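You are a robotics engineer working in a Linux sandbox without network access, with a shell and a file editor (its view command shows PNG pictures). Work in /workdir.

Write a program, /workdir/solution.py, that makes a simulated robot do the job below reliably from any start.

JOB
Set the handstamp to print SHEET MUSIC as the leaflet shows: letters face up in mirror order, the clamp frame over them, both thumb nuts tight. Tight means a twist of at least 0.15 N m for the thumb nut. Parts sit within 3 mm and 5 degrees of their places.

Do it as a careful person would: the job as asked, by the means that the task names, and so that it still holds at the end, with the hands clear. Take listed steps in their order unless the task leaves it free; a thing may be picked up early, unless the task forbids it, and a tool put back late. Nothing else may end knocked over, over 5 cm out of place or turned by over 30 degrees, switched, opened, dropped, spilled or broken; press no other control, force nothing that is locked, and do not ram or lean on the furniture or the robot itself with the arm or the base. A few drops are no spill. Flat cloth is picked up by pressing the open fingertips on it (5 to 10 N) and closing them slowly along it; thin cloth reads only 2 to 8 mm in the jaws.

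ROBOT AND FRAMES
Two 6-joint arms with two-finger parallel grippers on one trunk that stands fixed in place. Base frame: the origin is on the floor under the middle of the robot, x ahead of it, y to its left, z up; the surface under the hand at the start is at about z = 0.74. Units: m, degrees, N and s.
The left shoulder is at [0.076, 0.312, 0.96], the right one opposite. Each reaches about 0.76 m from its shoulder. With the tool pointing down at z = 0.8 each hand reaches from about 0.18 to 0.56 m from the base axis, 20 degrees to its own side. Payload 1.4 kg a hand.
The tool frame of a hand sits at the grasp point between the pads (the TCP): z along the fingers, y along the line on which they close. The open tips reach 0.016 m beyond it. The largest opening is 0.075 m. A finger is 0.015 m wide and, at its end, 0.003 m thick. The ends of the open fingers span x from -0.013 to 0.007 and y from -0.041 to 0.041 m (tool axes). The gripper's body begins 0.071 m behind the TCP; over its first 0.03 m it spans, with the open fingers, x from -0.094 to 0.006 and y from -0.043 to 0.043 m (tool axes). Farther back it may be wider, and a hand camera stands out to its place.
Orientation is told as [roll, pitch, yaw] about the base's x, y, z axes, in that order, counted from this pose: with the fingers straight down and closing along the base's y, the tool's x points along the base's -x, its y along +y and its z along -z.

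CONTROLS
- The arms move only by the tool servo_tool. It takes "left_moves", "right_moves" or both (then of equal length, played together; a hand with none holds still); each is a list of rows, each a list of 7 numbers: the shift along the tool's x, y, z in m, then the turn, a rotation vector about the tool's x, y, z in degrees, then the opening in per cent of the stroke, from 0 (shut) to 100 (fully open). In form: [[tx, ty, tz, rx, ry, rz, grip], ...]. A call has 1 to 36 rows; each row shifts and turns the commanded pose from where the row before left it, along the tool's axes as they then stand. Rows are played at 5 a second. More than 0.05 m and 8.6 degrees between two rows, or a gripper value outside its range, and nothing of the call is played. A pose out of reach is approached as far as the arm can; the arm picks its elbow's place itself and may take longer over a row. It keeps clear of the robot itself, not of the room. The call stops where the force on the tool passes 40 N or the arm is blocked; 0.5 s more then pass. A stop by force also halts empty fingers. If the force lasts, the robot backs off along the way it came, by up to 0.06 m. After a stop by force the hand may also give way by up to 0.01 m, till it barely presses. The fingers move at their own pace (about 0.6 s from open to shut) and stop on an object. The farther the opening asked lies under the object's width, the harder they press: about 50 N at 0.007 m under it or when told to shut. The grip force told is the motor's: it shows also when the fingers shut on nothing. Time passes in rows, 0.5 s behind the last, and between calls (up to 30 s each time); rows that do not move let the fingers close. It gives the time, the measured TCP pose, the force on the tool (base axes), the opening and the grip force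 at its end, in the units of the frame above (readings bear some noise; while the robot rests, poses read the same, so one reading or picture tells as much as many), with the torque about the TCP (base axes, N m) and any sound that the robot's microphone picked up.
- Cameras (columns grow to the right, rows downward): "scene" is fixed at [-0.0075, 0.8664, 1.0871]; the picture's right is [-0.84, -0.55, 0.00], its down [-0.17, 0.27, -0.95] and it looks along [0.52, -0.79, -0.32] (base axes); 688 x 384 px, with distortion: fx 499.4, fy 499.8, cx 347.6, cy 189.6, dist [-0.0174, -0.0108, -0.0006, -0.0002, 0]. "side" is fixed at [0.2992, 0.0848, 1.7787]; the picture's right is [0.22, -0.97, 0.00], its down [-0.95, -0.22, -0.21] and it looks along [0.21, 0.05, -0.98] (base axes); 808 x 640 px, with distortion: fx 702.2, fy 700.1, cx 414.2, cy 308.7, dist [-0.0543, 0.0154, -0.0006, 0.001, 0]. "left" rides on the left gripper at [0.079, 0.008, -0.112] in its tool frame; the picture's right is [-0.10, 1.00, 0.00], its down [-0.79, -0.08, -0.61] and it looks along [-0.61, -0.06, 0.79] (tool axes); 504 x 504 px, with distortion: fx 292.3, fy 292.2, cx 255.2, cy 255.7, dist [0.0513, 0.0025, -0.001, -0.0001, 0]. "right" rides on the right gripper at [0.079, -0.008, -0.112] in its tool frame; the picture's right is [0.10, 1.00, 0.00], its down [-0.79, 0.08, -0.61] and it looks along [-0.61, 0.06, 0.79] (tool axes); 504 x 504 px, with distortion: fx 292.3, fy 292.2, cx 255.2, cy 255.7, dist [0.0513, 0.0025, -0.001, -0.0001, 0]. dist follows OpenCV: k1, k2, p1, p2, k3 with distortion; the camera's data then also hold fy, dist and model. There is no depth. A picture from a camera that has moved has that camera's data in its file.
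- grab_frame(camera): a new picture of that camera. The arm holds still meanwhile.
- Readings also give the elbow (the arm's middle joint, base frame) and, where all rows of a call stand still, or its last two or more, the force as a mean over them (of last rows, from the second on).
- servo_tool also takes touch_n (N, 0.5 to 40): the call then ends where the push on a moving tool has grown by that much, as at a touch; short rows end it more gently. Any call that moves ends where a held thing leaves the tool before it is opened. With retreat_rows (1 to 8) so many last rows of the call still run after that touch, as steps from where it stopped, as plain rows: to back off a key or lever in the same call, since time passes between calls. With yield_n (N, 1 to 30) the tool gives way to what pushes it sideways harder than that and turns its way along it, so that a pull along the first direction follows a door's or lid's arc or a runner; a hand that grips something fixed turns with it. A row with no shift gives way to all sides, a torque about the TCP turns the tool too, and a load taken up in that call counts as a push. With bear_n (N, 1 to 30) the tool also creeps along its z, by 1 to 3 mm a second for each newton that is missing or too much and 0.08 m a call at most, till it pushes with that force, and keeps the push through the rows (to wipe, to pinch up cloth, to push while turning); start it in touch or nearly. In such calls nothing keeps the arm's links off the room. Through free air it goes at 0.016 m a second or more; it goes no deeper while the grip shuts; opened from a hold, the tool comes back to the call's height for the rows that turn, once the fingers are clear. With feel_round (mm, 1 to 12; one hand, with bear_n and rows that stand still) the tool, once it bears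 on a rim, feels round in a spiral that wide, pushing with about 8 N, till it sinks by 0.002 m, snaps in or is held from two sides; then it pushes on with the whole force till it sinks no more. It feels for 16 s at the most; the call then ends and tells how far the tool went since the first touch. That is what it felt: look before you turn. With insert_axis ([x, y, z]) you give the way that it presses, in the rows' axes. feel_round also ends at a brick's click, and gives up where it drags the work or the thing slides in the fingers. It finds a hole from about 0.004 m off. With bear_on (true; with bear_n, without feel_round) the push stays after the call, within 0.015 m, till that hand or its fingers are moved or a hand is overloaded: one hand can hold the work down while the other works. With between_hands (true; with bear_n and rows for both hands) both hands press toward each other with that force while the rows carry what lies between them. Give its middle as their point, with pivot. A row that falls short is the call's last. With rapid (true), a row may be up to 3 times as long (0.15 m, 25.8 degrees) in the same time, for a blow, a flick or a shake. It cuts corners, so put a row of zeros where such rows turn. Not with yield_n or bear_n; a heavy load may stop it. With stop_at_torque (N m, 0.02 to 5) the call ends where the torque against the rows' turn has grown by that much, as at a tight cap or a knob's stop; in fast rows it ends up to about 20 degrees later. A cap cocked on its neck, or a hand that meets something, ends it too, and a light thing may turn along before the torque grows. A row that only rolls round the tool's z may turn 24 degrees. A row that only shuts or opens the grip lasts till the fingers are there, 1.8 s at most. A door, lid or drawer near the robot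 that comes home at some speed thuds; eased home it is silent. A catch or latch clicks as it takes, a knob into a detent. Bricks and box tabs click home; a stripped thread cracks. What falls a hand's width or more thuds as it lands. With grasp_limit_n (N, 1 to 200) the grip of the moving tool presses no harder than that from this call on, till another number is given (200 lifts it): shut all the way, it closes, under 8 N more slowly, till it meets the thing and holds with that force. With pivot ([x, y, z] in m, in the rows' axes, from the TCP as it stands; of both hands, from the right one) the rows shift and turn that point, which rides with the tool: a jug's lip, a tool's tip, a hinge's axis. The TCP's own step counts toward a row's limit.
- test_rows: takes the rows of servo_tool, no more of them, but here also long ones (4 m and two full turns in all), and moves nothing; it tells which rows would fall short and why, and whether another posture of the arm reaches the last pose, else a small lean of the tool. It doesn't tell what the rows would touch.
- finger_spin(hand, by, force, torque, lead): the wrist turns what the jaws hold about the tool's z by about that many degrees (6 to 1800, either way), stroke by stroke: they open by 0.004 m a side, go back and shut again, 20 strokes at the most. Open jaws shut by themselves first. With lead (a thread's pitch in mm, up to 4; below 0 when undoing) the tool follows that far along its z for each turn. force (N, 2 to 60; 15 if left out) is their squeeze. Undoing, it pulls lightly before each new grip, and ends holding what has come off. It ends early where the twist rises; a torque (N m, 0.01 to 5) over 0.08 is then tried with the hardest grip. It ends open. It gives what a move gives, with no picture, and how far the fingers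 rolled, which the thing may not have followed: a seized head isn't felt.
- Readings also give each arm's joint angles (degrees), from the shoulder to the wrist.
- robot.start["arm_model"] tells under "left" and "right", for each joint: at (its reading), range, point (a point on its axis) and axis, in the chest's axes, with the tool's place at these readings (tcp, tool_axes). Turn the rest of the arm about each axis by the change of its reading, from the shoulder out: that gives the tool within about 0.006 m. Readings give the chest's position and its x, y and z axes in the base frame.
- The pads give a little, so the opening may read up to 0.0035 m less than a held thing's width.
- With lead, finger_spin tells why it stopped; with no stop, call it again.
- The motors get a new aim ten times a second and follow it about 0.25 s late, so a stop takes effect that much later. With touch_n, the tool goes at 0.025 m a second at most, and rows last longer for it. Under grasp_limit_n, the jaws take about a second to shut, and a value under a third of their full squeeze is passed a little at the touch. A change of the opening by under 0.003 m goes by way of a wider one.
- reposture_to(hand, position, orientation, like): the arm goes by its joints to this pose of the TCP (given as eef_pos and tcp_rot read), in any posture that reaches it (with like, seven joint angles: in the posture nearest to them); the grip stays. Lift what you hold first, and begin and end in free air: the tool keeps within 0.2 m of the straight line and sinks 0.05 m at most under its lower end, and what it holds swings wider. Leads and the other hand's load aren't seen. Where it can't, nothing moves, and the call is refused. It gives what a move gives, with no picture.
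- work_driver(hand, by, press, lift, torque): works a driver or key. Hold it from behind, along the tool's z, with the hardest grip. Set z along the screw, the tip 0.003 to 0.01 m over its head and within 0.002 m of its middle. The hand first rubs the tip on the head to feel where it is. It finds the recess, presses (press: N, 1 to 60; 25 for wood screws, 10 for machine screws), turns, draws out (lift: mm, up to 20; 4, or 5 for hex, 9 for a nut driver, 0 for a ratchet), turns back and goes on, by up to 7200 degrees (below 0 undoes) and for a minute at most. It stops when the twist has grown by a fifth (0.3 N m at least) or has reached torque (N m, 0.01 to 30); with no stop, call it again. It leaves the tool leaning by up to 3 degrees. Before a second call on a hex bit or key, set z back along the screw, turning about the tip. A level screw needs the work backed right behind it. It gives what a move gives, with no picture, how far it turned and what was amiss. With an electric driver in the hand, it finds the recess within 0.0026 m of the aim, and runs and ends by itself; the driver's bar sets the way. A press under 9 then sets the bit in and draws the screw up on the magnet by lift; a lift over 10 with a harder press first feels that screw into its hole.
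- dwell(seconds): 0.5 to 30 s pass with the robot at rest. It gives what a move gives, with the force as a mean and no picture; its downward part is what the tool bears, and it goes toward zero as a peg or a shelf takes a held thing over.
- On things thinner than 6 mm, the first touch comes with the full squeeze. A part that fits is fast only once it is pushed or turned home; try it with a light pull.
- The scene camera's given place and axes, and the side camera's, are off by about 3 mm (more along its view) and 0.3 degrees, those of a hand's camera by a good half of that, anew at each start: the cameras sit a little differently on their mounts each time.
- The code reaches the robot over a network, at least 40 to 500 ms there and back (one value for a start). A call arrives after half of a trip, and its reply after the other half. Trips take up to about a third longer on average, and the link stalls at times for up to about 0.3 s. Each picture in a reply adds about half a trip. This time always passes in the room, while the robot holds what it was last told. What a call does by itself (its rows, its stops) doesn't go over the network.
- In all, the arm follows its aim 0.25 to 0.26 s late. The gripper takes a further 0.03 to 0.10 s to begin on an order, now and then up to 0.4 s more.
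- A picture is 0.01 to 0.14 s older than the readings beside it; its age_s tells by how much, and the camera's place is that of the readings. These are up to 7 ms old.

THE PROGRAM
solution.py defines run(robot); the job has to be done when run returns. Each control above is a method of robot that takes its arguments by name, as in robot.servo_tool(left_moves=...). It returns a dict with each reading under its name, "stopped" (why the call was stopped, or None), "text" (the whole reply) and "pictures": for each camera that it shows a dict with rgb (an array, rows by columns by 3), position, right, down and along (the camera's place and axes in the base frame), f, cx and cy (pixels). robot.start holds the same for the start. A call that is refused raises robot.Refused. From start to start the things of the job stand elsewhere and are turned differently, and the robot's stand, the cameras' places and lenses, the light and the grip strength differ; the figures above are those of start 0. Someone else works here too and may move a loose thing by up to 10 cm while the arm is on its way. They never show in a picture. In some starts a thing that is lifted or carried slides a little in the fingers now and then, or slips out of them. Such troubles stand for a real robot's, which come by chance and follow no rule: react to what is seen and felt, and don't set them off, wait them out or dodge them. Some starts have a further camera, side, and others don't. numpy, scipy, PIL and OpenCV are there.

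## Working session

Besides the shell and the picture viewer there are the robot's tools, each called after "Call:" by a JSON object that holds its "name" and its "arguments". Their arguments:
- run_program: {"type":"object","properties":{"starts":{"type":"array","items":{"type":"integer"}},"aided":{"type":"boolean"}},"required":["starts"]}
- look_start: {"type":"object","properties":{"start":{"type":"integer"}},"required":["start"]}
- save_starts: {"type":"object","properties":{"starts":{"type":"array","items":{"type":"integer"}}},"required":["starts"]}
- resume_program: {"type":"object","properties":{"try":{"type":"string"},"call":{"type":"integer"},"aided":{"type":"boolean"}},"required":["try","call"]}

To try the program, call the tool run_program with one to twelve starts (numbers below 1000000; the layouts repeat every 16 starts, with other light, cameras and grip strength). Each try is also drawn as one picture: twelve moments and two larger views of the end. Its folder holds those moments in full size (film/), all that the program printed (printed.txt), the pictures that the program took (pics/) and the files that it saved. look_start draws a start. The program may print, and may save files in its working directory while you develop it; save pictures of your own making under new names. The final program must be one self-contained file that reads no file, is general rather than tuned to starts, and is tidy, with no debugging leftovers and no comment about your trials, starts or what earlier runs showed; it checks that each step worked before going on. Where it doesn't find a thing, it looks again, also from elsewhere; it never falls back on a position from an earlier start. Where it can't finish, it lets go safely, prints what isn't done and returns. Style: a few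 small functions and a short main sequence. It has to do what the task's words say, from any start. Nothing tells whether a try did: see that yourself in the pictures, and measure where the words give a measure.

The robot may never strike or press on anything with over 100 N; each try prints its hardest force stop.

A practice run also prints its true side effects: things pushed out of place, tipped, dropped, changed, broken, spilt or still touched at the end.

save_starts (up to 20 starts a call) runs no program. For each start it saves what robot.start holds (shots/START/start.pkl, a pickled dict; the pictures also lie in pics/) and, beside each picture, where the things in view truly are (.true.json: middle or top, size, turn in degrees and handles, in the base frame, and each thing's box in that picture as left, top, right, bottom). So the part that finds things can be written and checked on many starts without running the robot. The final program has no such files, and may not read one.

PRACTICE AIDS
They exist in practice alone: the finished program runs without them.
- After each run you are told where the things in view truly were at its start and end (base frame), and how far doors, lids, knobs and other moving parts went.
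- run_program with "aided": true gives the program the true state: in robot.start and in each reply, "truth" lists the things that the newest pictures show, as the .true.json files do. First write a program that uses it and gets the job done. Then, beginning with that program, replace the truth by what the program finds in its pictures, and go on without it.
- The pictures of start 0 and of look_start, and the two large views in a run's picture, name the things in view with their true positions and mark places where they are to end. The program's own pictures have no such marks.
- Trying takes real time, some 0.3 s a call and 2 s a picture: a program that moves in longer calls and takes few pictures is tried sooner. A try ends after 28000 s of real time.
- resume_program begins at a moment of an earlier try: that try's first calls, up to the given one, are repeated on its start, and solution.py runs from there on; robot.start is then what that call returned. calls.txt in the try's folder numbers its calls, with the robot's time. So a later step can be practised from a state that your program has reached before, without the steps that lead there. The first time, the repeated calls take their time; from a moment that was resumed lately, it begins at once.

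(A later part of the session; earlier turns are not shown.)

```bash
cd /workdir/w; cat src/00_head.py src/10_geometry.py src/20_shapes.py src/30_arm.py
```

```text
"""Sets the handstamp: letter blocks into the mount, the clamp frame over them, the thumb nuts tight.

Lengths are in mm and angles in degrees; poses are 4 x 4 matrices. Unless said otherwise they are
told in the bench frame: its origin lies on the board under the middle of the mount as that is first
seen, x runs across the rows and away from the robot, y along the rows to the left and z up.
"""
from dataclasses import dataclass

import cv2
import numpy as np
from scipy.optimize import least_squares
from scipy.spatial.transform import Rotation

ROWS = {20: "SHEET", -20: "MUSIC"}      # x of a row of pockets: its word, which runs to the left
X, Y, Z = np.eye(3)
SAME = np.eye(4)
RANDOM = np.random.default_rng(0)


class Trouble(Exception):
    """A step that did not work."""


# ---------------------------------------------------------------------------------------- geometry

def pose(turn=(0, 0, 0), shift=(0, 0, 0)):
    """Poses from rotation vectors and shifts."""
    turn, shift = np.broadcast_arrays(np.asarray(turn, float), np.asarray(shift, float))
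    result = np.zeros(turn.shape[:-1] + (4, 4))
    matrices = Rotation.from_rotvec(np.radians(turn.reshape(-1, 3))).as_matrix()
    result[..., :3, :3] = matrices.reshape(turn.shape + (3,))
    result[..., :3, 3] = shift
    result[..., 3, 3] = 1
    return result


def turned(axis, angles):
    return pose(np.multiply.outer(angles, axis))


def shifted(shift):
    return pose(shift=shift)


def twist(poses):
    """Rotation vectors and shifts of poses, six numbers each."""
    turn = Rotation.from_matrix(poses[..., :3, :3].reshape(-1, 3, 3)).as_rotvec(degrees=True)
    return np.concatenate([turn.reshape(poses.shape[:-2] + (3,)), poses[..., :3, 3]], -1)


def nudged(start, change):
    """A pose turned about its own origin and shifted, both along the outer axes."""
    result = pose(change[..., :3]) @ start
    result[..., :3, 3] = start[..., :3, 3] + change[..., 3:]
    return result


def carry(poses, points):
    """Points, given in the frame of each pose, in the outer frame."""
    return points @ np.swapaxes(poses[..., :3, :3], -1, -2) + poses[..., None, :3, 3]


def combos(*pose_lists):
    """All products of one pose from each list."""
    result = np.eye(4)[None]
    for poses in pose_lists:
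        result = (result[:, None] @ np.reshape(poses, (1, -1, 4, 4))).reshape(-1, 4, 4)
    return result


def length(vectors):
    return np.linalg.norm(vectors, axis=-1)


def unit(vectors):
    return vectors / (length(vectors)[..., None] + 1e-9)


def angle_between(a, b):
    return np.degrees(np.arccos(np.clip((unit(a) * unit(b)).sum(-1), -1, 1)))


def grid(*axes):
    return np.stack(np.meshgrid(*axes, indexing="ij"), -1).reshape(-1, len(axes))


inv = np.linalg.inv


# ------------------------------------------------------------------------------------------ shapes

WOOD, TYPE, BRASS, BROWN, GREEN, METAL = range(6)


class Box:
    """An upright box: its colour, its size in x and y, its bottom and top, and its middle."""

    def __init__(self, colour, size, bottom, top, at=(0, 0)):
        self.colour = colour
        self.middle = np.array([*at, (bottom + top) / 2])
        self.half = np.array([*size, top - bottom]) / 2

    def excess(self, points):
        return np.abs(points - self.middle) - self.half

    def distance(self, points):
        excess = self.excess(points)
        return length(np.maximum(excess, 0)) + np.minimum(excess.max(-1), 0)

    def ticks(self, axis, step):
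        count = int(np.ceil(2 * self.half[axis] / step))
        return (np.arange(count) + 0.5) * 2 / count - 1

    def edges(self, step):
        """Rows of a point on an edge and the normals of the two faces that meet there."""
        axes = np.eye(3)
        return [(self.middle + self.half * (t * axes[k] + a + b), a, b)
                for k in range(3) for t in self.ticks(k, step)
                for a in (axes[k - 1], -axes[k - 1]) for b in (axes[k - 2], -axes[k - 2])]

    def patches(self, step):
        """Rows of a point on a face and the normal there, as long as the patch is large."""
        rows, axes = [], np.eye(3)
        for k in range(3):
            spots = grid(self.ticks(k - 1, step), self.ticks(k - 2, step))
            area = 4 * self.half[k - 1] * self.half[k - 2] / len(spots)
            rows += [(self.middle + self.half * (n + u * axes[k - 1] + v * axes[k - 2]), n * area)
                     for u, v in spots for n in (axes[k], -axes[k])]
        return rows


class Rod(Box):
    """An upright cylinder."""

    def __init__(self, colour, diameter, bottom, top, at=(0, 0)):
        super().__init__(colour, (diameter, diameter), bottom, top, at)

    def excess(self, points):
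        offset = points - self.middle
        return np.stack([length(offset[..., :2]), np.abs(offset[..., 2])], -1) - self.half[1:]

    def spokes(self, step):
        count = max(10, int(2 * np.pi * self.half[0] / step))
        return turned(Z, np.arange(count) * 360 / count)[:, :3, 0]

    def edges(self, step):
        return [(self.middle + self.half * (a + b), a, b) for a in self.spokes(step) for b in (Z, -Z)]

    def patches(self, step):
        spokes, heights, rings = self.spokes(step), self.ticks(2, step), (self.ticks(0, 2 * step) + 1) / 2
        arc = 2 * np.pi * self.half[0] / len(spokes)
        side = [(self.middle + self.half * (a + t * Z), a * arc * 2 * self.half[2] / len(heights))
                for a in spokes for t in heights]
        return side + [(self.middle + self.half * (r * a + b), b * arc * r * self.half[0] / len(rings))
                       for a in spokes for r in rings for b in (Z, -Z)]


class Shape:
    """Solids less holes, with points along the edges and coloured patches on the surface."""

    def __init__(self, solids, holes=(), step=3):
        self.solids, self.holes = solids, holes
        points, a, b = np.moveaxis([row for s in (*solids, *holes) for row in s.edges(step / 2)], 1, 0)
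        filled = sum(self.distance(points + 0.1 * (i * a + j * b)) < 0 for i in (1, -1) for j in (1, -1))
        self.edge, self.along = points[filled == 1], np.cross(a, b)[filled == 1]
        rows = [(*row, np.full(3, s.colour)) for s in solids for row in s.patches(step)]
        points, normals, colours = np.moveaxis(rows, 1, 0)
        outer = (self.distance(points + 0.1 * unit(normals)) > 0) & (self.distance(points - 0.1 * unit(normals)) < 0)
        self.patch, self.normal, self.colour = points[outer], normals[outer], colours[outer, 0].astype(int)
        self.radius = length(self.edge).max()

    def distance(self, points):
        distance = np.min([s.distance(points) for s in self.solids], 0)
        return np.max([distance] + [-h.distance(points) for h in self.holes], 0)

    def hides(self, points, eye):
        """Whether the shape stands between each point and the eye."""
        steps = np.array([0.6, 1.5, 3, 5, 8, 12, 17, 23, 30, 38, 48])[:, None, None]
        return (self.distance(points + steps * unit(eye - points)) < -0.02).any(0)


TABLE_Z, POCKET_Z, MOUNT_Z, FRAME_Z, NUT_Z, STUD_Z = -7, 14, 24, 27, 40, 42
PITCH, STUDS = 21.5, ((0, 92), (0, -92))
POCKETS = [(letter, (x, (k - 2) * PITCH)) for x, word in ROWS.items() for k, letter in enumerate(word)]

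BOARD = Shape([Box(GREEN, (240, 720), TABLE_Z, 0, (30, 0))], step=24)
STUD = Shape([Rod(BRASS, 6, MOUNT_Z, STUD_Z)])
SLAB = Shape([Box(BROWN, (84, 220), 0, MOUNT_Z)] + [Rod(BRASS, 6, MOUNT_Z, STUD_Z, at) for at in STUDS], step=7)
MOUNT = Shape(SLAB.solids, [Box(BROWN, (24.8, 18.8), POCKET_Z, MOUNT_Z, at) for _, at in POCKETS], step=6)
REST = Shape([Box(WOOD, (72, 100), 0, 14, (102, 0))], step=8)
FRAME = Shape([Box(METAL, size, -3, 3) for size in ((76, 124), (28, 212))],
              [Box(METAL, (19.3, 106), -3, 3, (x, 0)) for x in ROWS] + [Rod(METAL, 7.5, -3, 3, at) for at in STUDS], step=5)
BLOCK = Shape([Box(WOOD, (24, 18), -18, -8), Box(WOOD, (18, 18), -8, 15), Box(TYPE, (16.4, 16.4), 15, 16.7)])
NUT = Shape([Rod(BRASS, 25.5, -4, 4), Rod(BRASS, 23.5, -5, 5), Rod(BRASS, 13.5, -10, -5)], [Rod(BRASS, 6, -10, 5)])


# --------------------------------------------------------------------------------------------- arm

UPPER_ARM, FOREARM, WRIST_LINK, SHOULDER_AHEAD, ELBOW_BEND = 264, 252, 73.9, 20.2, 13.77
WRIST_TO_TCP = np.array([44, 0, 166.35])
JOINT_RANGE = np.array([(-120, 120), (-88, 118), (ELBOW_BEND, 175), (-88, 88), (2, 178), (-118, 118)])
STIFFNESS = np.radians([80, 80, 80, 10, 10, 10]) * 1000     # of the joints, in N mm a degree
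DEAD_BAND = np.array([0.16, 0.35, 0.25, 0.22, 0.18, 0.17])  # how far friction keeps each joint behind its aim
CAMERA_PLACE = {"left": pose((-28.45, -31.36, 91.76), (78.9, 7.9, -111.9)),
                "right": pose((-30.57, -27.72, 81.08), (79.0, -7.7, -111.6))}
# How far the truth may lie from the readings: joint zeros, the camera's mount, the shoulder's place.
FAULT_SIZE = np.array([0.1, 1, 1, 3, 3, 3] + [0.15] * 3 + [0.3] * 3 + [0.7, 0.7, 3, 25, 25, 10])
BASE_PLATE = Box(METAL, (400, 2000), -167, -103, (-100, 0))     # the robot's own, in a shoulder's frame
# Outline of a finger in the tool frame: x, z, and the finger's thickness there.
FINGER = np.array([(7, -50, 25), (7, -13, 7), (7, 16, 2.5), (-6, 16, 2.5), (-30, -10, 6),
                   (-50, -28, 8), (-75, -43, 8), (-97, -50, 25)])


def hand_points(opening, step=4):
    """Points along the hand's edges, in the tool frame."""
    outline = np.vstack([np.linspace(a, b, int(length(a - b) / step / (1 if max(a[1], b[1]) > 0 else 2.2)) + 2)[:-1]
                         for a, b in zip(FINGER, np.roll(FINGER, -1, 0))])
    fingers = [(x, side * (opening / 2 + k * thick), z) for x, z, thick in outline for side in (1, -1) for k in (0, 1)]
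    return np.vstack([fingers, grid(np.linspace(-95, 6, 6 if step < 9 else 2), np.linspace(-43, 43, 5), (-66,)),
                      grid((-95, 6), (-50, 50), (-100,)), grid((-80, -8), (-35, 35), (-130, -160, -190)),
                      [(x, y, z) for x, z in ((70, -118), (88, -104), (103, -119)) for y in (-22, 0, 22)]])


HULL = hand_points(50, 99)


class Arm:
    """One arm: its kinematics, its faults as learnt from sightings of the mount, and its moves."""

    def __init__(self, robot, name):
        self.robot, self.name, self.side = robot, name, 1 if name == "left" else -1
        self.shoulder = shifted(1000 * np.array(robot.start["chest position"]) + (60, 300 * self.side, 0))
        self.stand = self.shoulder.copy()
        self.faults, self.sightings, self.camera_shifts = np.zeros(18), [], []
        self.reading, self.grip, self.load, self.in_hand = robot.start, 75, None, None
        self.told, self.mishaps, self.still = self.joints, [], False
        self.aim = None         # while it pushes on something: the joint angles that it strives for

    def forward(self, joints):
        """Tool poses in the shoulder's frame."""
        swing, lift, elbow, pitch, side, roll = np.moveaxis(joints, -1, 0)
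        return (turned(Z, -self.side * swing) @ shifted(SHOULDER_AHEAD * X)
                @ turned(Y, lift) @ shifted(UPPER_ARM * Z)
                @ turned(Y, elbow - ELBOW_BEND) @ shifted(FOREARM * Z)
                @ turned(Y, pitch + ELBOW_BEND) @ shifted(WRIST_LINK * Z)
                @ turned(X, self.side * (90 - side)) @ turned(Z, -self.side * roll) @ shifted(WRIST_TO_TCP))

    def inverse(self, tools):
        """Joint angles for tool poses in the shoulder's frame, and the reach left over."""
        x, y, z = np.moveaxis(tools[..., :3, 3] - tools[..., :3, :3] @ WRIST_TO_TCP, -1, 0)
        swing = np.arctan2(y, x)
        ahead = np.cos(swing)[..., None] * tools[..., 0, :3] + np.sin(swing)[..., None] * tools[..., 1, :3]
        aside = np.cos(swing)[..., None] * tools[..., 1, :3] - np.sin(swing)[..., None] * tools[..., 0, :3]
        slope = np.arctan2(ahead[..., 2], tools[..., 2, 2]) % (2 * np.pi)
        out = np.hypot(x, y) - SHOULDER_AHEAD - WRIST_LINK * np.sin(slope)
        up = z - WRIST_LINK * np.cos(slope)
        span = np.hypot(out, up)
        bend = np.arccos(np.clip((span ** 2 - UPPER_ARM ** 2 - FOREARM ** 2) / (2 * UPPER_ARM * FOREARM), -1, 1))
        lift = np.arctan2(out, up) - np.arctan2(FOREARM * np.sin(bend), UPPER_ARM + FOREARM * np.cos(bend))
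        joints = np.stack([-self.side * swing, lift, bend, slope - lift - bend,
                           self.side * np.arcsin(np.clip(aside[..., 2], -1, 1)),
                           -self.side * np.arctan2(aside[..., 0], aside[..., 1])], -1)
        return np.degrees(joints) + (0, 0, ELBOW_BEND, -ELBOW_BEND, 90, 0), UPPER_ARM + FOREARM - span

    def read(self, key):
        return np.array(self.reading[f"{self.name}_{key}"])

    @property
    def joints(self):
        tool = shifted(1000 * self.read("eef_pos"))
        tool[:3, :3] = Rotation.from_euler("xyz", self.read("tcp_rot"), degrees=True).as_matrix() * (-1, 1, -1)
        return self.inverse(inv(self.shoulder) @ tool)[0]

    @property
    def opening(self):
        return 1000 * float(self.read("opening"))

    @property
    def tool(self):
        return self.tool_at(self.joints)

    def tool_at(self, joints, faults=None):
        faults = self.faults if faults is None else faults
        return nudged(self.stand, faults[12:]) @ self.forward(joints + faults[:6])

    def camera(self, faults=None):
        """The camera's pose in the tool frame."""
        measured = np.median(self.camera_shifts or [np.zeros(6)], 0) + (self.faults if faults is None else faults)[6:12]
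        return CAMERA_PLACE[self.name] @ pose(measured[:3], measured[3:])

    def solve(self, tools):
        """Joint readings that truly bring the tool to these poses, and the room, in about mm, that is left there."""
        tools = inv(nudged(self.stand, self.faults[12:])) @ tools
        joints, spare = self.inverse(tools)
        joints = joints - self.faults[:6]
        to_ends = np.minimum(joints - JOINT_RANGE[:, 0], JOINT_RANGE[:, 1] - joints).min(-1)
        room = np.array(np.minimum(3 * to_ends, 2 * spare))
        near = (room > 0) & (np.minimum(tools[..., 0, 3], carry(tools, [-WRIST_TO_TCP])[..., 0, 0]) < 270)
        gap = BASE_PLATE.distance(carry(self.forward(joints[near]), HULL)).min(-1)
        room[near] = np.minimum(room[near], 2 * (gap - 12))
        return joints, room

    def learn(self, joints, bench_in_camera, information):
        """Adds a sighting of the bench and fits the faults to all sightings."""
        play = np.diag([0.1, 0.1, 0.1, 0.7, 0.7, 0.7]) ** 2
        weight = np.linalg.cholesky(inv(inv(information + 1e-6 * np.eye(6)) + play)).T
        self.sightings.append((joints, bench_in_camera, weight))
        joints, benches, weights = map(np.array, zip(*self.sightings))

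        def misfit(faults):
            errors = twist(self.tool_at(joints, faults) @ self.camera(faults) @ benches)
            errors = (weights @ errors[..., None])[..., 0]
            softened = errors / (1 + (length(errors)[:, None] / 6) ** 2) ** 0.25
            return np.concatenate([softened.ravel(), faults / FAULT_SIZE])

        self.faults = least_squares(misfit, self.faults, x_scale=FAULT_SIZE, max_nfev=12).x

    def play(self, rows, **options):
        """Plays rows of (turn, shift) with the present grip; tells why they were stopped, if so."""
        rows = [[*map(float, row[3:] / 1000), *map(float, row[:3]), float(self.grip) / 0.75] for row in rows]
        for first in range(0, len(rows), 36):
            self.reading = self.robot.servo_tool(**{f"{self.name}_moves": rows[first:first + 36]}, **options)
            self.still = False
            if self.reading["stopped"]:
                return self.reading["stopped"]
        return None

    def follow(self, waypoints, pace=35, **options):
        """Goes through joint readings, straight in the joints' space, by pace mm a row at most."""
        last = self.joints if self.aim is None else self.aim
        lag = np.clip(self.told - last, -DEAD_BAND, DEAD_BAND)
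        path = [last + lag]
        for goal in waypoints:
            lag, last = np.clip(lag + 3 * (goal - last), -DEAD_BAND, DEAD_BAND), goal
            fine = self.forward(np.linspace(path[-1], goal + lag, 12))
            step = twist(inv(fine[:-1]) @ fine[1:])
            count = 11 * max(length(step[:, :3]).max() / 7.5, length(step[:, 3:]).max() / pace)
            path += list(np.linspace(path[-1], goal + lag, int(count) + 2)[1:])
        path[-1:] = path[-2] + np.outer((0.6, 0.9, 1, 1), path[-1] - path[-2])      # ease to a stop
        tools, self.told, self.aim = self.forward(np.array(path)), path[-1], None
        return self.play(twist(inv(tools[:-1]) @ tools[1:]), **options)

    def push(self, stages, point, pace=5, **options):
        """Goes through stages of (tool pose, force), bending the soft joints so that a point pushes with that force."""
        aims = []
        for tool, force in stages:
            joints = self.solve(tool)[0]
            levers = (carry(self.tool_at(joints + 0.01 * np.eye(6)), [point]) - carry(self.tool_at(joints), [point]))[:, 0]
            aims.append(joints + np.degrees(levers / 0.01) @ force / STIFFNESS)
        stopped = self.follow(aims, pace, **options)
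        self.aim = None if stopped else aims[-1]
        return stopped

    def move(self, goal, pace=20, **options):
        """Moves the tool straight to a pose."""
        start = self.tool
        change = np.concatenate([twist(goal @ inv(start))[:3], goal[:3, 3] - start[:3, 3]])
        shares = np.linspace(0, 1, int(length(change) / pace) + 2)[1:, None]
        stopped = self.follow(self.solve(nudged(start, shares * change))[0], 45, **options)
        if self.short_of(goal) > 3:
            self.rest()
        return stopped

    def short_of(self, goal):
        return length(twist(inv(goal) @ self.tool))

    def settle(self, goal, within):
        """Makes good what the tool has fallen short of a goal, if that is much."""
        if self.short_of(goal) > within:
            self.move(goal)

    def rest(self):
        """Waits until the arm has stopped swaying."""
        for _ in range(6):
            if not self.still:
                before, self.reading = self.tool, self.robot.dwell(seconds=0.5)
                self.still = self.short_of(before) < 0.6

    def open_to(self, width, **options):
        self.grip = float(np.clip(width, 0, 75))
        self.play(np.zeros((1, 6)), **options)
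```

```bash
cd /workdir/w; cat src/40_vision.py
```

```text
# ------------------------------------------------------------------------------------------ vision

# For each colour, the range of its hue (0 red, 90 yellow) and of its saturation.
TINTS = np.array([(52, 70, 0.2, 0.8), (-18, 25, 0.16, 9), (65, 100, 0.5, 9), (20, 58, 0.07, 9),
                  (140, 195, 0.09, 0.4), (-999, 999, -9, 0.13)], np.float32)


class View:
    """A picture from a hand's camera, with the camera's pose and a map for each colour."""

    def __init__(self, arm, picture):
        self.arm, self.joints, self.lens = arm, arm.joints, {k: picture[k] for k in ("f", "fy", "cx", "cy", "dist")}
        self.pose = arm.tool @ arm.camera()
        rgb = picture["rgb"].astype(np.float32)
        grey = rgb[390:470, 170:340].mean((0, 1))           # the gripper's body
        self.rgb = cv2.GaussianBlur(rgb * grey[1] / grey, (0, 0), 0.6)
        red, blue = (np.log((self.rgb[..., k] + 2) / (self.rgb[..., 1] + 2)) for k in (0, 2))
        hue, saturation = (np.degrees(np.arctan2(-blue, red)) + 90) % 360 - 90, np.hypot(red, blue)
        self.colours = np.clip([np.minimum(np.minimum(hue - a, b - hue) / 4, np.minimum(saturation - c, d - saturation) / 0.05)
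                                for a, b, c, d in TINTS], -1, 1)
        self.colours[TYPE] = np.maximum(self.colours[TYPE], np.minimum(self.colours[METAL], 0.1))
        self.clear = self.beside_hand(arm)
        self.colours *= self.clear

    def beside_hand(self, arm):
        mask = np.ones(self.rgb.shape[:2], np.uint8)
        mask[338:] = 0
        for side in (1, -1):
            for piece in (FINGER[1:5], FINGER[[0, 1, 4, 5, 6, 7]]):
                points = [(x, side * (arm.opening / 2 + k * thick), z) for x, z, thick in piece for k in (0, 1)]
                pixels = self.pixels(carry(inv(arm.camera()), np.array(points)))
                cv2.fillConvexPoly(mask, cv2.convexHull(pixels.round().astype(np.int32)), 0)
        return cv2.erode(mask, np.ones((5, 5)), borderValue=0)

    def pixels(self, points):
        """Where points, given in the camera's frame, show."""
        flat = np.clip(points[..., :2] / np.maximum(points[..., 2:], 1), -2, 2)
        square = (flat ** 2).sum(-1, keepdims=True)
        k1, k2, p1, p2, _ = self.lens["dist"]
        bent = flat * (1 + square * (k1 + square * k2) + 2 * flat @ [[p2], [p1]]) + square * (p2, p1)
        return bent * (self.lens["f"], self.lens["fy"]) + (self.lens["cx"], self.lens["cy"])

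    def project(self, points, place=SAME):
        return self.pixels(carry(inv(self.pose) @ place, points))

    def point_at(self, pixel, height):
        """The point at this height that shows at a pixel."""
        matrix = np.array([[self.lens["f"], 0, self.lens["cx"]], [0, self.lens["fy"], self.lens["cy"]], Z])
        flat = cv2.undistortPoints(np.array([[pixel]], float), matrix, np.array(self.lens["dist"]))[0, 0]
        ray = self.pose[:3, :3] @ (*flat, 1)
        return self.pose[:3, 3] + ray * (height - self.pose[2, 3]) / min(ray[2], -0.05)

    def sees(self, pixels):
        index = np.clip(pixels.round().astype(int), 0, len(self.clear) - 1)
        return self.clear[index[..., 1], index[..., 0]] > 0

    def shows(self, points, around):
        """Whether points are in the picture and hidden neither by the hand nor by any (shape, pose)."""
        shown = self.sees(self.project(points))
        for shape, place in around:
            local, eye = carry(inv(place), points), (inv(place) @ self.pose)[:3, 3]
            near = shown & (length(local) < shape.radius + 50)
            shown[near] = ~shape.hides(local[near], eye)
        return shown

    def outline(self, shape, place, margin=0):
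        """The mask of a shape, widened by a margin in mm."""
        mask = np.zeros_like(self.clear)
        corners = grid((-1, 1), (-1, 1), (-1, 1))
        for solid in shape.solids:
            rim = np.array([row[0] for row in solid.edges(9)]) if isinstance(solid, Rod) else solid.middle + solid.half * corners
            points = carry(inv(self.pose) @ place, rim + margin * np.sign(rim - solid.middle))
            cv2.fillConvexPoly(mask, cv2.convexHull(self.pixels(points).round().astype(np.int32)), 1)
        return mask > 0

    def match(self, shape, places, colours):
        """For each pose, the area in pixels that shows the shape's colours, less the area that does not."""
        in_camera = inv(self.pose) @ places
        points = carry(in_camera, shape.patch)
        facing = -(shape.normal @ np.swapaxes(in_camera[..., :3, :3], -1, -2) * points).sum(-1)
        index = np.clip(self.pixels(points).round().astype(int), 0, len(self.clear) - 1)
        areas = np.maximum(facing, 0) / np.maximum(points[..., 2], 30) ** 3
        return (areas * colours[shape.colour, index[..., 1], index[..., 0]]).sum(-1) * self.lens["f"] ** 2

    def find_edges(self, pixels, normals, reach):
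        """The way along each normal to the nearest clear edge, and that edge's strength from 0 to 1."""
        steps = np.arange(-reach - 1, reach + 1.01, 0.5)
        profile = 0
        for aside in (-1, 0, 1):
            at = pixels[:, None] + steps[:, None] * normals[:, None] + aside * normals[:, None, ::-1] * (1, -1)
            profile = profile + cv2.remap(self.rgb, at.astype(np.float32), None, cv2.INTER_LINEAR) / 3
        slope = length(profile[:, 2:] - profile[:, :-2])
        before, peak, after = slope[:, :-2], slope[:, 1:-1], slope[:, 2:]
        merit = ((peak >= before) & (peak > after)) * np.minimum(peak, 25) * np.exp(-(steps[2:-2] / reach) ** 2)
        best = np.arange(len(pixels)), merit.argmax(1)
        between = (before - after)[best] / np.minimum((before - 2 * peak + after)[best], -1e-6) / 4
        return steps[2:-2][best[1]] + np.clip(between, -0.5, 0.5), np.clip((peak[best] - 3) / 10, 0, 1) * (merit[best] > 0)


@dataclass
class Fit:
    pose: np.ndarray
    change: np.ndarray      # from the starting pose, in units of the spread
    support: float          # share of the edges that were found
    information: np.ndarray


def seek(view, shape, start, spread, colours=None, rounds=7):
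    """The change of a pose, within about the spread (a 6 x 6 matrix), that fits the colours best."""
    colours = view.colours if colours is None else colours
    mean, scatter = np.zeros(6), np.eye(6)
    for _ in range(rounds):
        tries = np.vstack([mean, RANDOM.multivariate_normal(mean, scatter, 120)])
        scores = view.match(shape, nudged(start, tries @ spread.T), colours)
        order = np.argsort(0.003 * abs(scores.max()) * (tries ** 2).sum(1) - scores)
        mean, scatter = tries[order[:15]].mean(0), 0.8 * np.cov(tries[order[:15]].T) + 0.2 * scatter
    return mean, scores[0]


def fit_edges(view, edge, along, start, spread, change, reaches):
    """Draws points on edges to the edges in the picture, seeking less far each time."""
    place = nudged(start, spread @ change)
    for reach in reaches:
        pixels = view.project(edge, place)
        normals = unit(view.project(edge + 0.1 * along, place) - pixels)[:, ::-1] * (1, -1)
        offsets, strength = view.find_edges(pixels, normals, reach)
        slopes = ((view.project(edge, nudged(place, 0.01 * np.eye(6))) - pixels) * normals).sum(-1).T / 0.01
        step = np.zeros(6)
        for _ in range(5):
            errors = offsets - slopes @ spread @ step
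            weights = strength / (1 + (4 * errors / reach) ** 2)
            information = slopes.T * weights @ slopes
            step = np.linalg.solve(spread.T @ information @ spread + np.eye(6),
                                   spread.T @ slopes.T @ (weights * offsets) - change)
        change = change + step
        place = nudged(start, spread @ change)
    return Fit(place, change, np.mean(strength * np.exp(-(errors / 0.7) ** 2)), information)


def refine(view, pieces, start, spread, change=np.zeros(6), around=(), reaches=(4, 3, 2, 1.5)):
    """Fits the visible edges of pieces that move as one. They, and what may hide them, are lists of (shape, pose)."""
    edge = np.vstack([carry(at, shape.edge) for shape, at in pieces])
    along = np.vstack([shape.along @ at[:3, :3].T for shape, at in pieces])
    place = nudged(start, spread @ change)
    shown = view.shows(carry(place, edge), [(shape, place @ at) for shape, at in pieces] + list(around))
    if shown.sum() < 12:
        return Fit(place, change, 0, np.zeros((6, 6)))
    return fit_edges(view, edge[shown], along[shown], start, spread, change, reaches)


def find_fingertips(view):
    """Where the camera sits on the hand, as a change of its drawn place; from the open fingers' outline."""
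    corners = np.array([(7, 51.9, -30), (7, 44.5, -12.4), (7, 39.7, 14.5), (6.3, 37.3, 14.5), (-5.4, 37.5, 16), (-30, 38.5, -10)])
    pieces = [(a + (b - a) * t, unit(b - a)) for a, b, count in zip(corners, corners[1:], (10, 14, 3, 5, 14))
              for t in np.arange(1, count + 1) / (count + 1)]
    edge, along = np.moveaxis(np.vstack([pieces, np.multiply(pieces, (1, -1, 1))]), 1, 0)
    drawn = CAMERA_PLACE[view.arm.name]
    fit = fit_edges(view, edge, along, view.pose @ inv(drawn), spread_of([0.4] * 3 + [5] * 3), np.zeros(6), (10, 8, 5, 3, 2, 1.5))
    return twist(inv(drawn) @ inv(fit.pose) @ view.pose)


def arc(middle, radii, start, end):
    angles = np.radians(np.linspace(start, end, 12))
    return list(np.add(middle, np.stack([np.cos(angles), np.sin(angles)], 1) * radii))


# The strokes of the mirrored letters on a block's top, whose x runs to the letter's head.
GLYPHS = {"T": [[(6, -4.5), (6, 4.5)], [(6, 0), (-5.5, 0)]],
          "I": [[(6, -2), (6, 2)], [(6, 0), (-6, 0)], [(-6, -2), (-6, 2)]],
          "H": [[(5.7, 4.5), (-5.7, 4.5)], [(5.7, -4.5), (-5.7, -4.5)], [(0, 4.5), (0, -4.5)]],
          "E": [[(6, 4), (6, -4.2), (-6, -4.2), (-6, 4)], [(0, -4.2), (0, 2.2)]],
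          "M": [[(-5.7, 5), (5.7, 5), (-1.5, 0), (5.7, -5), (-5.7, -5)]],
          "U": [[(5.5, 4.5)] + arc((-1.5, 0), (4.5, 4.5), 90, 270) + [(5.5, -4.5)]],
          "C": [arc((0, 0), (6, 5.2), 140, 400)],
          "S": [arc((3, 0), (3, 4.3), 60, -170) + arc((-3, 0), (3, 4.3), 10, 240)]}
SYMMETRIC = "HIS"


def redness(rgb):
    return np.clip((rgb[..., 0] - 1.5 * rgb[..., 1] + 0.5 * rgb[..., 2]) / (rgb[..., 0] + 20), 0, 0.4)


def read_letter(view, place):
    """The letter on a block, the block's pose turned to the letter's head, and how sure the reading is."""
    ticks = np.arange(-40, 41) / 4
    rgb = cv2.remap(view.rgb, view.project(grid(ticks, ticks, (18,)), place).reshape(81, 81, 2).astype(np.float32),
                    None, cv2.INTER_LINEAR)
    red, scores = redness(rgb), []
    for letter, strokes in GLYPHS.items():
        glyph = np.zeros((65, 65), np.uint8)
        cv2.polylines(glyph, [np.round(np.fliplr(s) * 4 + 32).astype(np.int32) for s in strokes], False, 255, 8)
        glyph = cv2.GaussianBlur(glyph.astype(np.float32), (0, 0), 2)
        scores += [(cv2.matchTemplate(red, np.rot90(glyph, k).copy(), cv2.TM_CCOEFF_NORMED).max(), letter, 90 * k)
                   for k in range(2 if letter in SYMMETRIC else 4)]
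    (best, letter, turn), (second, _, _) = sorted(scores, reverse=True)[:2]
    return letter, place @ turned(Z, turn), min(best - 0.6, 2 * (best - second))


def find_type(view, mount, around):
    """The mount's pose that lays the strokes of the set letters on the red in the picture."""
    points = np.array([(*point + at, POCKET_Z + 36) for letter, at in POCKETS for stroke in GLYPHS[letter]
                       for a, b in zip(stroke, stroke[1:]) for point in np.linspace(a, b, int(length(np.subtract(a, b))) + 1)])
    points, ticks = carry(mount, points), np.arange(-24, 25) / 4
    points = points[view.shows(points, around)]
    if len(points) < 40:
        return mount
    shifts = grid(ticks, ticks, (0,))
    red = cv2.GaussianBlur(redness(view.rgb), (0, 0), 1.2)
    scores = cv2.remap(red, view.project(points + shifts[:, None]).astype(np.float32), None, cv2.INTER_LINEAR).mean(1)
    return shifted(shifts[scores.argmax()]) @ mount


def spread_of(sizes, axes=np.eye(3)):
    """How far a pose may be off: three turns and three shifts along the given axes."""
    return np.kron(np.eye(2), axes) * sizes
```

```bash
cd /workdir/w; cat src/50_bench.py
```

```text
# ------------------------------------------------------------------------------------------- bench

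SAFE_Z = 64                             # the hand travels with its lowest point above this
DOWN = turned(Y, 180)                   # the tool pointing down, its camera towards the robot
WARM = [WOOD, TYPE, BRASS, BROWN]
ON_REST = shifted((102, 0, 17))         # the frame on its wooden rest
RESTING = {BLOCK: [shifted(18 * Z), pose(90 * X, 9 * Z), pose(97.4 * Y, 9.7 * Z)],
           NUT: [shifted(10 * Z)], FRAME: [shifted(3 * Z)], MOUNT: [SAME]}      # how things lie on level ground


@dataclass(eq=False)
class Part:
    shape: Shape
    pose: np.ndarray
    letter: str = None
    done: bool = False

    @property
    def at(self):
        return self.pose[:3, 3]


def upright(place):
    return bool(place[2, 2] > 0.8)


def ground(points, things=()):
    """The height of the table, the board or a large thing's top under each point."""
    height = np.full(len(points), float(TABLE_Z))
    for shape, place in [(BOARD, SAME), *things]:
        if shape not in (BLOCK, NUT):
            body = shape.solids[0]
            over = body.excess(carry(inv(place), points))[:, :2].max(-1) <= 0
            height[over] = np.maximum(height[over], place[2, 3] + body.middle[2] + body.half[2])
    return height


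def at_rest(shape, place, things=()):
    """The pose in which a thing comes to lie if it is let go near the ground."""
    rests = combos(RESTING[shape], turned(Z, (0, 180)))
    rest = rests[(rests[:, 2, :3] @ place[2, :3]).argmax()]
    (a, b), (c, d) = (place @ inv(rest))[:2, :2]
    foot = (*place[:2, 3], ground(place[None, :3, 3], things)[0])
    return pose(np.degrees(np.arctan2(c - b, a + d)) * Z, foot) @ rest


def lowest(arm, tools):
    """Height of the lowest point of the hand and of what it holds."""
    points = hand_points(arm.opening)
    if arm.load:
        points = np.vstack([points, carry(arm.in_hand, arm.load.shape.edge[::5])])
    return carry(tools, points)[..., 2].min(-1)


def inside_area(points):
    """How far points keep from what may stand around the work: the leaflet behind, things aside."""
    x, y, z = np.moveaxis(points, -1, 0)
    return np.minimum(222 + 0.4 * np.minimum(z, 250) - x, np.maximum(490 - np.abs(y), z - 135))


def travel(arm, joints):
    """Goes to joint readings on a way that keeps the hand high."""
    for _ in range(3):
        start = arm.joints
        floor = min(SAFE_Z, lowest(arm, arm.tool_at(np.array([start, joints]))).min()) - 4
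        for rise in (0, 4, 8, 14, 22, 32):
            lift = np.array([0, -rise, 0.6 * rise, 0.4 * rise, 0, 0])
            way = [np.clip(q, *JOINT_RANGE.T) for q in (start + lift, joints + lift)] * (rise > 0) + [joints]
            tools = arm.tool_at(np.vstack([np.linspace(a, b, 15) for a, b in zip([start] + way, way)]))
            if lowest(arm, tools).min() >= floor and inside_area(carry(tools, hand_points(75))).min() > -10:
                break
        arm.follow(way)
        arm.rest()
        if arm.short_of(arm.tool_at(joints)) < 12:
            return
    raise Trouble(f"the {arm.name} arm did not get where it was sent")


def park(arm):
    if length(arm.joints - PARKED) > 15:
        travel(arm, PARKED)


PARKED = np.array([-40, 0, 95, 85, 90, -40])
VIEWPOINTS = combos(turned(Z, np.arange(0, 360, 15)), turned(Y, (-50, -40, -30, -20, -10, 0, 10, 20, 30)),
                    turned(X, (-30, -15, 0, 15, 30)), DOWN)


def viewpoints(arm, target, distance):
    """Joint readings from which the tool points at a target, and how far off upright each sight line is."""
    tools = combos(shifted(target), VIEWPOINTS, shifted(-distance * Z))
    joints, room = arm.solve(tools)
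    tools, joints = tools[room > 15], joints[room > 15]
    points = carry(tools, hand_points(75)[::3])
    free = (lowest(arm, tools) > SAFE_Z) & (inside_area(points).min(-1) > 10) & (np.abs(joints[:, 4] - 90) < 60)
    return joints[free], angle_between((tools[free] @ arm.camera())[:, :3, 3] - target, Z)


class Bench:
    """What is known of the parts, and the ways of looking that keep it up to date."""

    def __init__(self, robot):
        self.arms = [Arm(robot, "left"), Arm(robot, "right")]
        self.mount, self.parts, self.lost_at = SAME, [Part(FRAME, ON_REST)], np.zeros(3)
        for arm in self.arms:
            arm.stand = shifted((-500, 0, -747)) @ arm.stand

    def things(self, but=None):
        """(shape, pose) of all that stands on the board or the table."""
        held = [arm.load for arm in self.arms] + [but]
        return [(MOUNT, self.mount), (REST, SAME)] + [(p.shape, p.pose) for p in self.parts if p not in held]

    def loose(self, shape):
        return [part for part in self.parts if part.shape is shape and not part.done]

    def fitted(self, shape, at=None):
        """The parts of a kind that are in place, or only the one at a spot of the mount."""
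        return [part for part in self.parts if part.shape is shape and part.done
                and (at is None or length((inv(self.mount) @ part.pose)[:2, 3] - at) < 5)]

    def forget(self, part, near):
        self.parts, self.lost_at = [p for p in self.parts if p is not part], near * (1, 1, 0)

    def move_mount(self, mount):
        mount = at_rest(MOUNT, mount)
        for part in self.parts:
            if part.done:
                part.pose = mount @ inv(self.mount) @ part.pose
        self.mount = mount

    def nearest_first(self, point):
        return sorted(self.arms, key=lambda arm: length(arm.stand[:3, 3] - point))

    def go(self, arm, joints):
        """Brings one arm to joint readings, with the other out of its way."""
        park(self.arms[arm is self.arms[0]])
        travel(arm, joints)

    def look(self, arm):
        """Takes a picture, and notes in it the mount's pose as this arm reads it now."""
        arm.rest()
        view = View(arm, arm.robot.grab_frame(camera=arm.name)["pictures"][arm.name])
        view.mount, view.registered = self.mount, False
        if len(arm.camera_shifts) < 9 and arm.grip == 75:
            arm.camera_shifts.append(find_fingertips(view))
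            view.pose = arm.tool @ arm.camera()
        if arm.load and arm.load.shape is FRAME:
            view.mount = find_type(view, self.mount, [(FRAME, arm.tool @ arm.in_hand)])
        elif arm.sightings:
            self.register(view)
        return view

    def register(self, view):
        """Where the mount or the board shows, the arm learns from it, and a creeping mount is followed."""
        arm, doubt = view.arm, max(1, 5 - len(view.arm.sightings))
        fixed = self.fitted(BLOCK) + self.fitted(FRAME)
        pieces = [(shape, inv(self.mount) @ place) for shape, place in [(BOARD, SAME)] + [(p.shape, p.pose) for p in fixed]]
        around = [(p.shape, arm.tool @ arm.in_hand if p is arm.load else p.pose) for p in self.parts if p not in fixed]
        fit = fit_mount(view, self.mount, doubt * np.array([0.4, 0.4, 0.5, 2.5, 2.5, 2]), pieces, around + [(REST, SAME)])
        if fit.support > 0.35:
            in_camera = inv(view.pose) @ fit.pose
            arm.learn(view.joints, in_camera @ inv(self.mount), fit.information / 4)
            view.pose = arm.tool @ arm.camera()
            view.mount = view.pose @ in_camera
            view.registered = view.sees(view.project(MOUNT.edge, view.mount)).mean() > 0.4
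            if view.registered and fixed:
                self.move_mount(self.mount @ pose(*np.split(0.4 * twist(inv(self.mount) @ view.mount), 2)))

    def look_at(self, arm, target, distance, unlike=(), slant=0):
        """Looks down on a target at about some slant, from near where the arm is or else unlike some joint readings."""
        joints, slants = viewpoints(arm, np.array(target, float), distance)
        if not len(joints):
            return None
        cost = np.abs(slants - slant) + 0.08 * length(joints - arm.joints)
        if len(unlike):
            cost = np.maximum(np.abs(slants - slant), 35 - slant) - 0.5 * np.minimum(length(joints[:, None] - unlike).min(1), 90)
        self.go(arm, joints[cost.argmin()])
        return self.look(arm)

    def find_mount(self, arm):
        """Looks about for the mount, wherever it stands; gives the view that shows it and its fit."""
        targets = [self.mount[:3, 3] + (x, y, 0) for x in (0, -150, 120) for y in (0, 200 * arm.side, -200 * arm.side)]
        pieces = [(p.shape, inv(self.mount) @ p.pose) for p in self.fitted(BLOCK) + self.fitted(FRAME)]
        for _ in range(14):
            view = self.look_at(arm, targets.pop(0), 220) if targets else None
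            spot = view and brown_spot(view)
            if spot is None:
                continue
            fit = fit_mount(view, shifted(spot * (1, 1, 0)), [3, 3, 20, 25, 25, 12], pieces if arm.sightings else [(BOARD, SAME)])
            if fit.support > 0.4 and view.sees(view.project(MOUNT.edge, fit.pose)).mean() > 0.8:
                return view, fit
            targets.insert(0, spot + RANDOM.normal(0, 15, 3) * (1, 1, 0))
        raise Trouble("the mount was not found")

    def check_mount(self, arm):
        """Makes sure that the mount stands where it did, and finds it anew if not."""
        view = self.look_at(arm, self.mount[:3, 3], 220)
        if not (view and view.registered):
            self.move_mount(self.find_mount(arm)[1].pose)

    def calibrate(self, arm):
        """Ties the bench frame to the mount and looks at it from many postures, so that the arm learns its faults."""
        view, fit = self.find_mount(arm)
        level = pose(twist(fit.pose)[:3] * Z, fit.pose[:3, 3] * (1, 1, 0))
        for other in self.arms:
            other.stand = other.stand if other.sightings else inv(level) @ other.stand
        arm.learn(view.joints, inv(view.pose) @ fit.pose, fit.information / 4)
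        for distance in (220, 200, 180, 150, 200, 120, 160, 100, 130):
            self.look_at(arm, (0, 30 * arm.side, MOUNT_Z), distance, [s[0] for s in arm.sightings])
        if len(arm.sightings) < 5:
            raise Trouble(f"the {arm.name} camera did not see the mount often enough")

    def unexplained(self, view, but=None, on_top=False):
        """The colour maps without the warm colours of what is known; on top of the mount only its brown is left out."""
        things = [(STUD, self.mount @ shifted((*at, 0))) for at in STUDS] + self.things(but)[on_top:]
        colours = view.colours.copy()
        colours[WARM] *= ~np.any([view.outline(shape, place, 3) for shape, place in things if shape is not FRAME], 0)
        colours[BROWN] *= not on_top
        return colours

    def notice(self, view, on_top=False):
        """Forgets loose parts that are gone from their places and adds those that newly show."""
        for part in self.loose(BLOCK) + self.loose(NUT):
            if part is not view.arm.load and view.shows(carry(part.pose, part.shape.edge[::7]), self.things(part)).mean() > 0.9:
                if (view.colours[[WOOD, TYPE, BRASS]].max(0) > 0.5)[view.outline(part.shape, part.pose)].mean() < 0.1:
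                    self.forget(part, part.at)
        if not self.loose(FRAME) + self.fitted(FRAME):
            self.parts += fit_frame(view, self.things())
        colours = self.unexplained(view, None, on_top)
        for patch in patches(view, colours[[WOOD, BRASS] if on_top else WARM]):
            for _ in range(4):
                part = fit_loose(view, patch, colours, self.things(), 32 if on_top else 8)
                if part is None or any(length(part.at - other.at) < 16 for other in self.parts):
                    break
                if part.at[2] > 22 and not on_top:
                    break
                self.parts.append(part)
                identify(view, part)
                rest = ~view.outline(part.shape, part.pose, 3)
                colours, patch = colours * rest, patch & rest

    def refit(self, view, part):
        """Corrects a loose part's pose from a view and reads its letter. Tells whether it is there, or None if hidden."""
        around = self.things(part)
        if view.shows(carry(part.pose, part.shape.edge), around).mean() < (0.25 if part.shape is FRAME else 0.6):
            return None
        fit = fit_resting(view, part.shape, part.pose, self.unexplained(view, part, True), around)
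        if not plausible(view, part.shape, fit):
            return False
        part.pose = fit.pose
        identify(view, part)
        return True

    def examine(self, part, view=None):
        """Looks at a part, from several sides if need be, to place and read it; forgets it if it is not there."""
        tried, found = [], False
        for distance in (50, 80, 120):
            for arm in self.nearest_first(part.at):
                view = view or self.look_at(arm, part.at, distance + 1.3 * part.shape.radius, tried)
            if view:
                tried.append(view.joints)
                found |= bool(self.refit(view, part))
                self.notice(view)
            if part not in self.parts or found and (part.letter or part.shape is not BLOCK or not upright(part.pose)):
                return
            view = None
        if not found:
            self.forget(part, part.at)

    def proofread(self, blocks, view=None):
        """Looks at set blocks from several sides; those that do not show as they should count as loose again."""
        tried = []
        for distance in (110, 140, 90, 170, 120):
            target = np.mean([block.at for block in blocks], 0)
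            for arm in self.nearest_first(target):
                view = view or self.look_at(arm, target, distance, tried, 38)
            if view:
                tried.append(view.joints)
                blocks = [b for b in blocks if not reads_right(view, b.letter, view.mount @ inv(self.mount) @ b.pose)]
            if not blocks:
                return True
            view = None
        for block in blocks:
            block.done = False
        return False

    def survey(self, centre=(0, 0, 0), enough=lambda: False):
        """Looks over the table, from the centre outward, until all is seen or enough has been found."""
        unseen = grid(np.arange(-270, 211, 40), np.arange(-440, 441, 40), (10.0,))
        midline = np.mean([arm.stand[1, 3] for arm in self.arms])
        for arm in self.nearest_first(centre):
            while not enough() and (own := unseen[arm.side * (unseen[:, 1] - midline) >= 0]).size:
                first = own[length(own - centre).argmin()]
                target = own[length((own - first) * (1.5, 1, 1)) < 200].mean(0) + RANDOM.normal(0, 6, 3) * (1, 1, 0)
                view = self.look_at(arm, target, 200) or self.look_at(arm, target, 280)
                seen = length(unseen - target) < 45
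                if view:
                    self.notice(view)
                    seen |= plain_in(view, unseen)
                unseen = unseen[~seen]


def plain_in(view, points):
    """Whether parts at these points would show whole, near enough and from high enough."""
    rays = view.pose[:3, 3] - points
    around = points[:, None] + 25 * np.vstack([np.eye(3), -np.eye(3)])
    return view.sees(view.project(around)).all(-1) & (length(rays) < 430) & (angle_between(rays, Z) < 48)


def patches(view, colours):
    """Masks of the small patches of these colours that stand free in the picture, within the work's area."""
    warm = (colours.max(0) > 0.3).astype(np.uint8)
    count, labels, stats, middles = cv2.connectedComponentsWithStats(cv2.morphologyEx(warm, cv2.MORPH_CLOSE, np.ones((5, 5))))
    rim = cv2.erode(view.clear, np.ones((5, 5)), borderValue=0) == 0
    for k in np.nonzero(stats[1:, 4] > 40)[0] + 1:
        point = view.point_at(middles[k], 8)
        distance, patch = length(point - view.pose[:3, 3]), labels == k
        small = stats[k, 2:4].max() * distance / view.lens["f"] < 150
        within = distance < 460 and inside_area(point) > -20 and point[0] > view.arm.stand[0, 3] + 110
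        if small and within and rim[patch].sum() < np.sqrt(stats[k, 4]):
            yield patch


def identify(view, part):
    if part.shape is BLOCK and angle_between(view.pose[:3, 3] - part.at, part.pose[:3, 2]) < 62:
        letter, place, sureness = read_letter(view, part.pose)
        if sureness > 0.12:
            part.letter, part.pose = letter, place


def reads_right(view, letter, place):
    """Whether a letter shows at its place, the right way round; the view has to be slanted for its height to tell."""
    read, turned_to, sureness = read_letter(view, place)
    slanted = 24 < angle_between(view.pose[:3, 3] - place[:3, 3], Z) < 62
    return slanted and read == letter and sureness > 0.08 and np.allclose(turned_to, place)


def plausible(view, shape, fit):
    """Whether enough of a fitted part's edges and colours show."""
    tint = view.match(shape, fit.pose, view.colours) / (view.match(shape, fit.pose, np.ones_like(view.colours)) + 1)
    return fit.support > (0.55 if shape is FRAME else 0.3) and tint > -0.2 and fit.support + tint / 2 > 0.55


def fit_loose(view, patch, colours, around, height):
    """The part, lying in one of its ways, that best explains the thick of a patch at about some height."""
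    depth = cv2.distanceTransform(patch.astype(np.uint8), cv2.DIST_L2, 5)
    point, found = view.point_at(np.unravel_index(depth.argmax(), depth.shape)[::-1], height), []
    if depth.max() * length(point - view.pose[:3, 3]) < 3.5 * view.lens["f"]:
        return None
    brass = float((colours[BRASS][depth > 0.4 * depth.max()] > 0).mean())
    spots = grid(*[np.arange(-16, 17, 4)] * 2, (0,)) + point
    spots[:, 2] = ground(spots, around)
    for shape in [BLOCK] * (brass < 0.6) + [NUT] * (brass > 0.15):
        for rest in RESTING[shape]:
            places = combos(shifted(spots), turned(Z, np.arange(0, 360 if shape is BLOCK else 1, 20)), rest)
            best = places[view.match(shape, places, colours).argmax()]
            for turn in [0] + [90 if upright(rest) else 180] * (shape is BLOCK):
                fit = fit_resting(view, shape, nudged(best, turn * np.eye(6)[2]), colours, around)
                found.append((view.match(shape, fit.pose, colours), fit, shape))
    most = max(max(area for area, _, _ in found), 1)
    area, fit, shape = max(found, key=lambda f: f[0] / most + f[1].support)
    whole = view.match(shape, fit.pose, np.ones_like(colours))
    return Part(shape, fit.pose) if area > 0.1 * whole and plausible(view, shape, fit) else None


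def fit_resting(view, shape, start, colours, around):
    """Fits a part that rests on the ground; by a step in the ground it may lean."""
    def fit_with(tilt, rise):
        spread = spread_of([tilt, tilt, {BLOCK: 12, NUT: 0.1, FRAME: 3}[shape], 5, 5, rise])
        fits = [refine(view, [(shape, SAME)], start, spread, seek(view, shape, start, spread, colours)[0], around, (3, 2, 1.5, 1.5))]
        if shape is FRAME:      # its grey is much like the table's, so its edges get a try of their own
            fits.append(refine(view, [(shape, SAME)], start, spread, np.zeros(6), around, (8, 6, 4, 3, 2, 1.5, 1.5)))
        return max(fits, key=lambda fit: fit.support)

    heights = ground(carry(start, shape.edge[::9]), around)
    fit = fit_with(0.7, 2)
    if np.ptp(heights) > 0 or heights.max() > 15:
        leaning = fit_with({BLOCK: 15, NUT: 25, FRAME: 4}[shape], 4)
        fit = leaning if leaning.support > fit.support + 0.05 else fit
    return fit


def fit_frame(view, around):
    """The clamp frame, in a list, if it shows anywhere on the ground: found by its grey and its long edges."""
    edges = cv2.Canny(np.clip(view.rgb, 0, 255).astype(np.uint8), 30, 70)
    nearness = np.exp(-cv2.distanceTransform(255 - edges, cv2.DIST_L2, 3) / 4) * view.clear
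    spots = grid(np.arange(-260, 231, 6), np.arange(-400, 401, 6), (0.0,))
    spots[:, 2] = ground(spots, around) + 3
    spots, top, found = spots[plain_in(view, spots)], FRAME.edge[FRAME.edge[:, 2] == 3][::3], []
    for turn in turned(Z, np.arange(-90, 90, 5)) if len(spots) else []:
        pixels = view.project(carry(turn, top) + spots[:, None]).astype(np.float32)
        scores = cv2.remap(nearness * (view.colours[METAL] > -1), pixels, None, cv2.INTER_LINEAR).mean(1)
        found += [(scores[k], shifted(spots[k]) @ turn) for k in np.argsort(-scores)[:3]]
    fits = [fit_resting(view, FRAME, place, view.colours, around) for _, place in sorted(found, key=lambda f: -f[0])[:6]]
    best = max(fits, key=lambda fit: fit.support, default=None)
    return [Part(FRAME, best.pose)] if best and plausible(view, FRAME, best) else []


def fit_mount(view, start, sizes, pieces, around=()):
    """Fits the mount and the pieces that go with it; in doubt by the outer edges first, since pockets look alike."""
    spread, fits = spread_of(sizes), []
    for attempt in range(2 if sizes[3] > 3 else 0, 5):
        guess = seek(view, SLAB, start, spread, rounds=10)[0] if attempt > 1 else np.zeros(6)
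        if attempt:
            guess = refine(view, [(SLAB, SAME)] + pieces, start, spread, guess, around, (10, 8, 6, 4, 3)).change
        fits.append(refine(view, [(MOUNT, SAME)] + pieces, start, spread, guess, around, (4, 3, 2, 1.5, 1.5)))
        if fits[-1].support > 0.6 or fits[-1].support == 0:
            break
    return max(fits, key=lambda fit: fit.support - 0.004 * length(fit.change) ** 2)


def brown_spot(view):
    """The middle of the largest brown patch within the green board."""
    green = cv2.morphologyEx((view.colours[GREEN] > 0.5).astype(np.uint8), cv2.MORPH_OPEN, np.ones((9, 9)))
    if green.sum() < 2000:
        return None
    board = cv2.fillConvexPoly(np.zeros_like(green), cv2.convexHull(cv2.findNonZero(green)), 1)
    brown = cv2.morphologyEx(board * (view.colours[BROWN] > 0), cv2.MORPH_OPEN, np.ones((5, 5)))
    count, _, stats, middles = cv2.connectedComponentsWithStats(brown)
    return view.point_at(middles[1 + stats[1:, 4].argmax()], MOUNT_Z) if count > 1 else None
```

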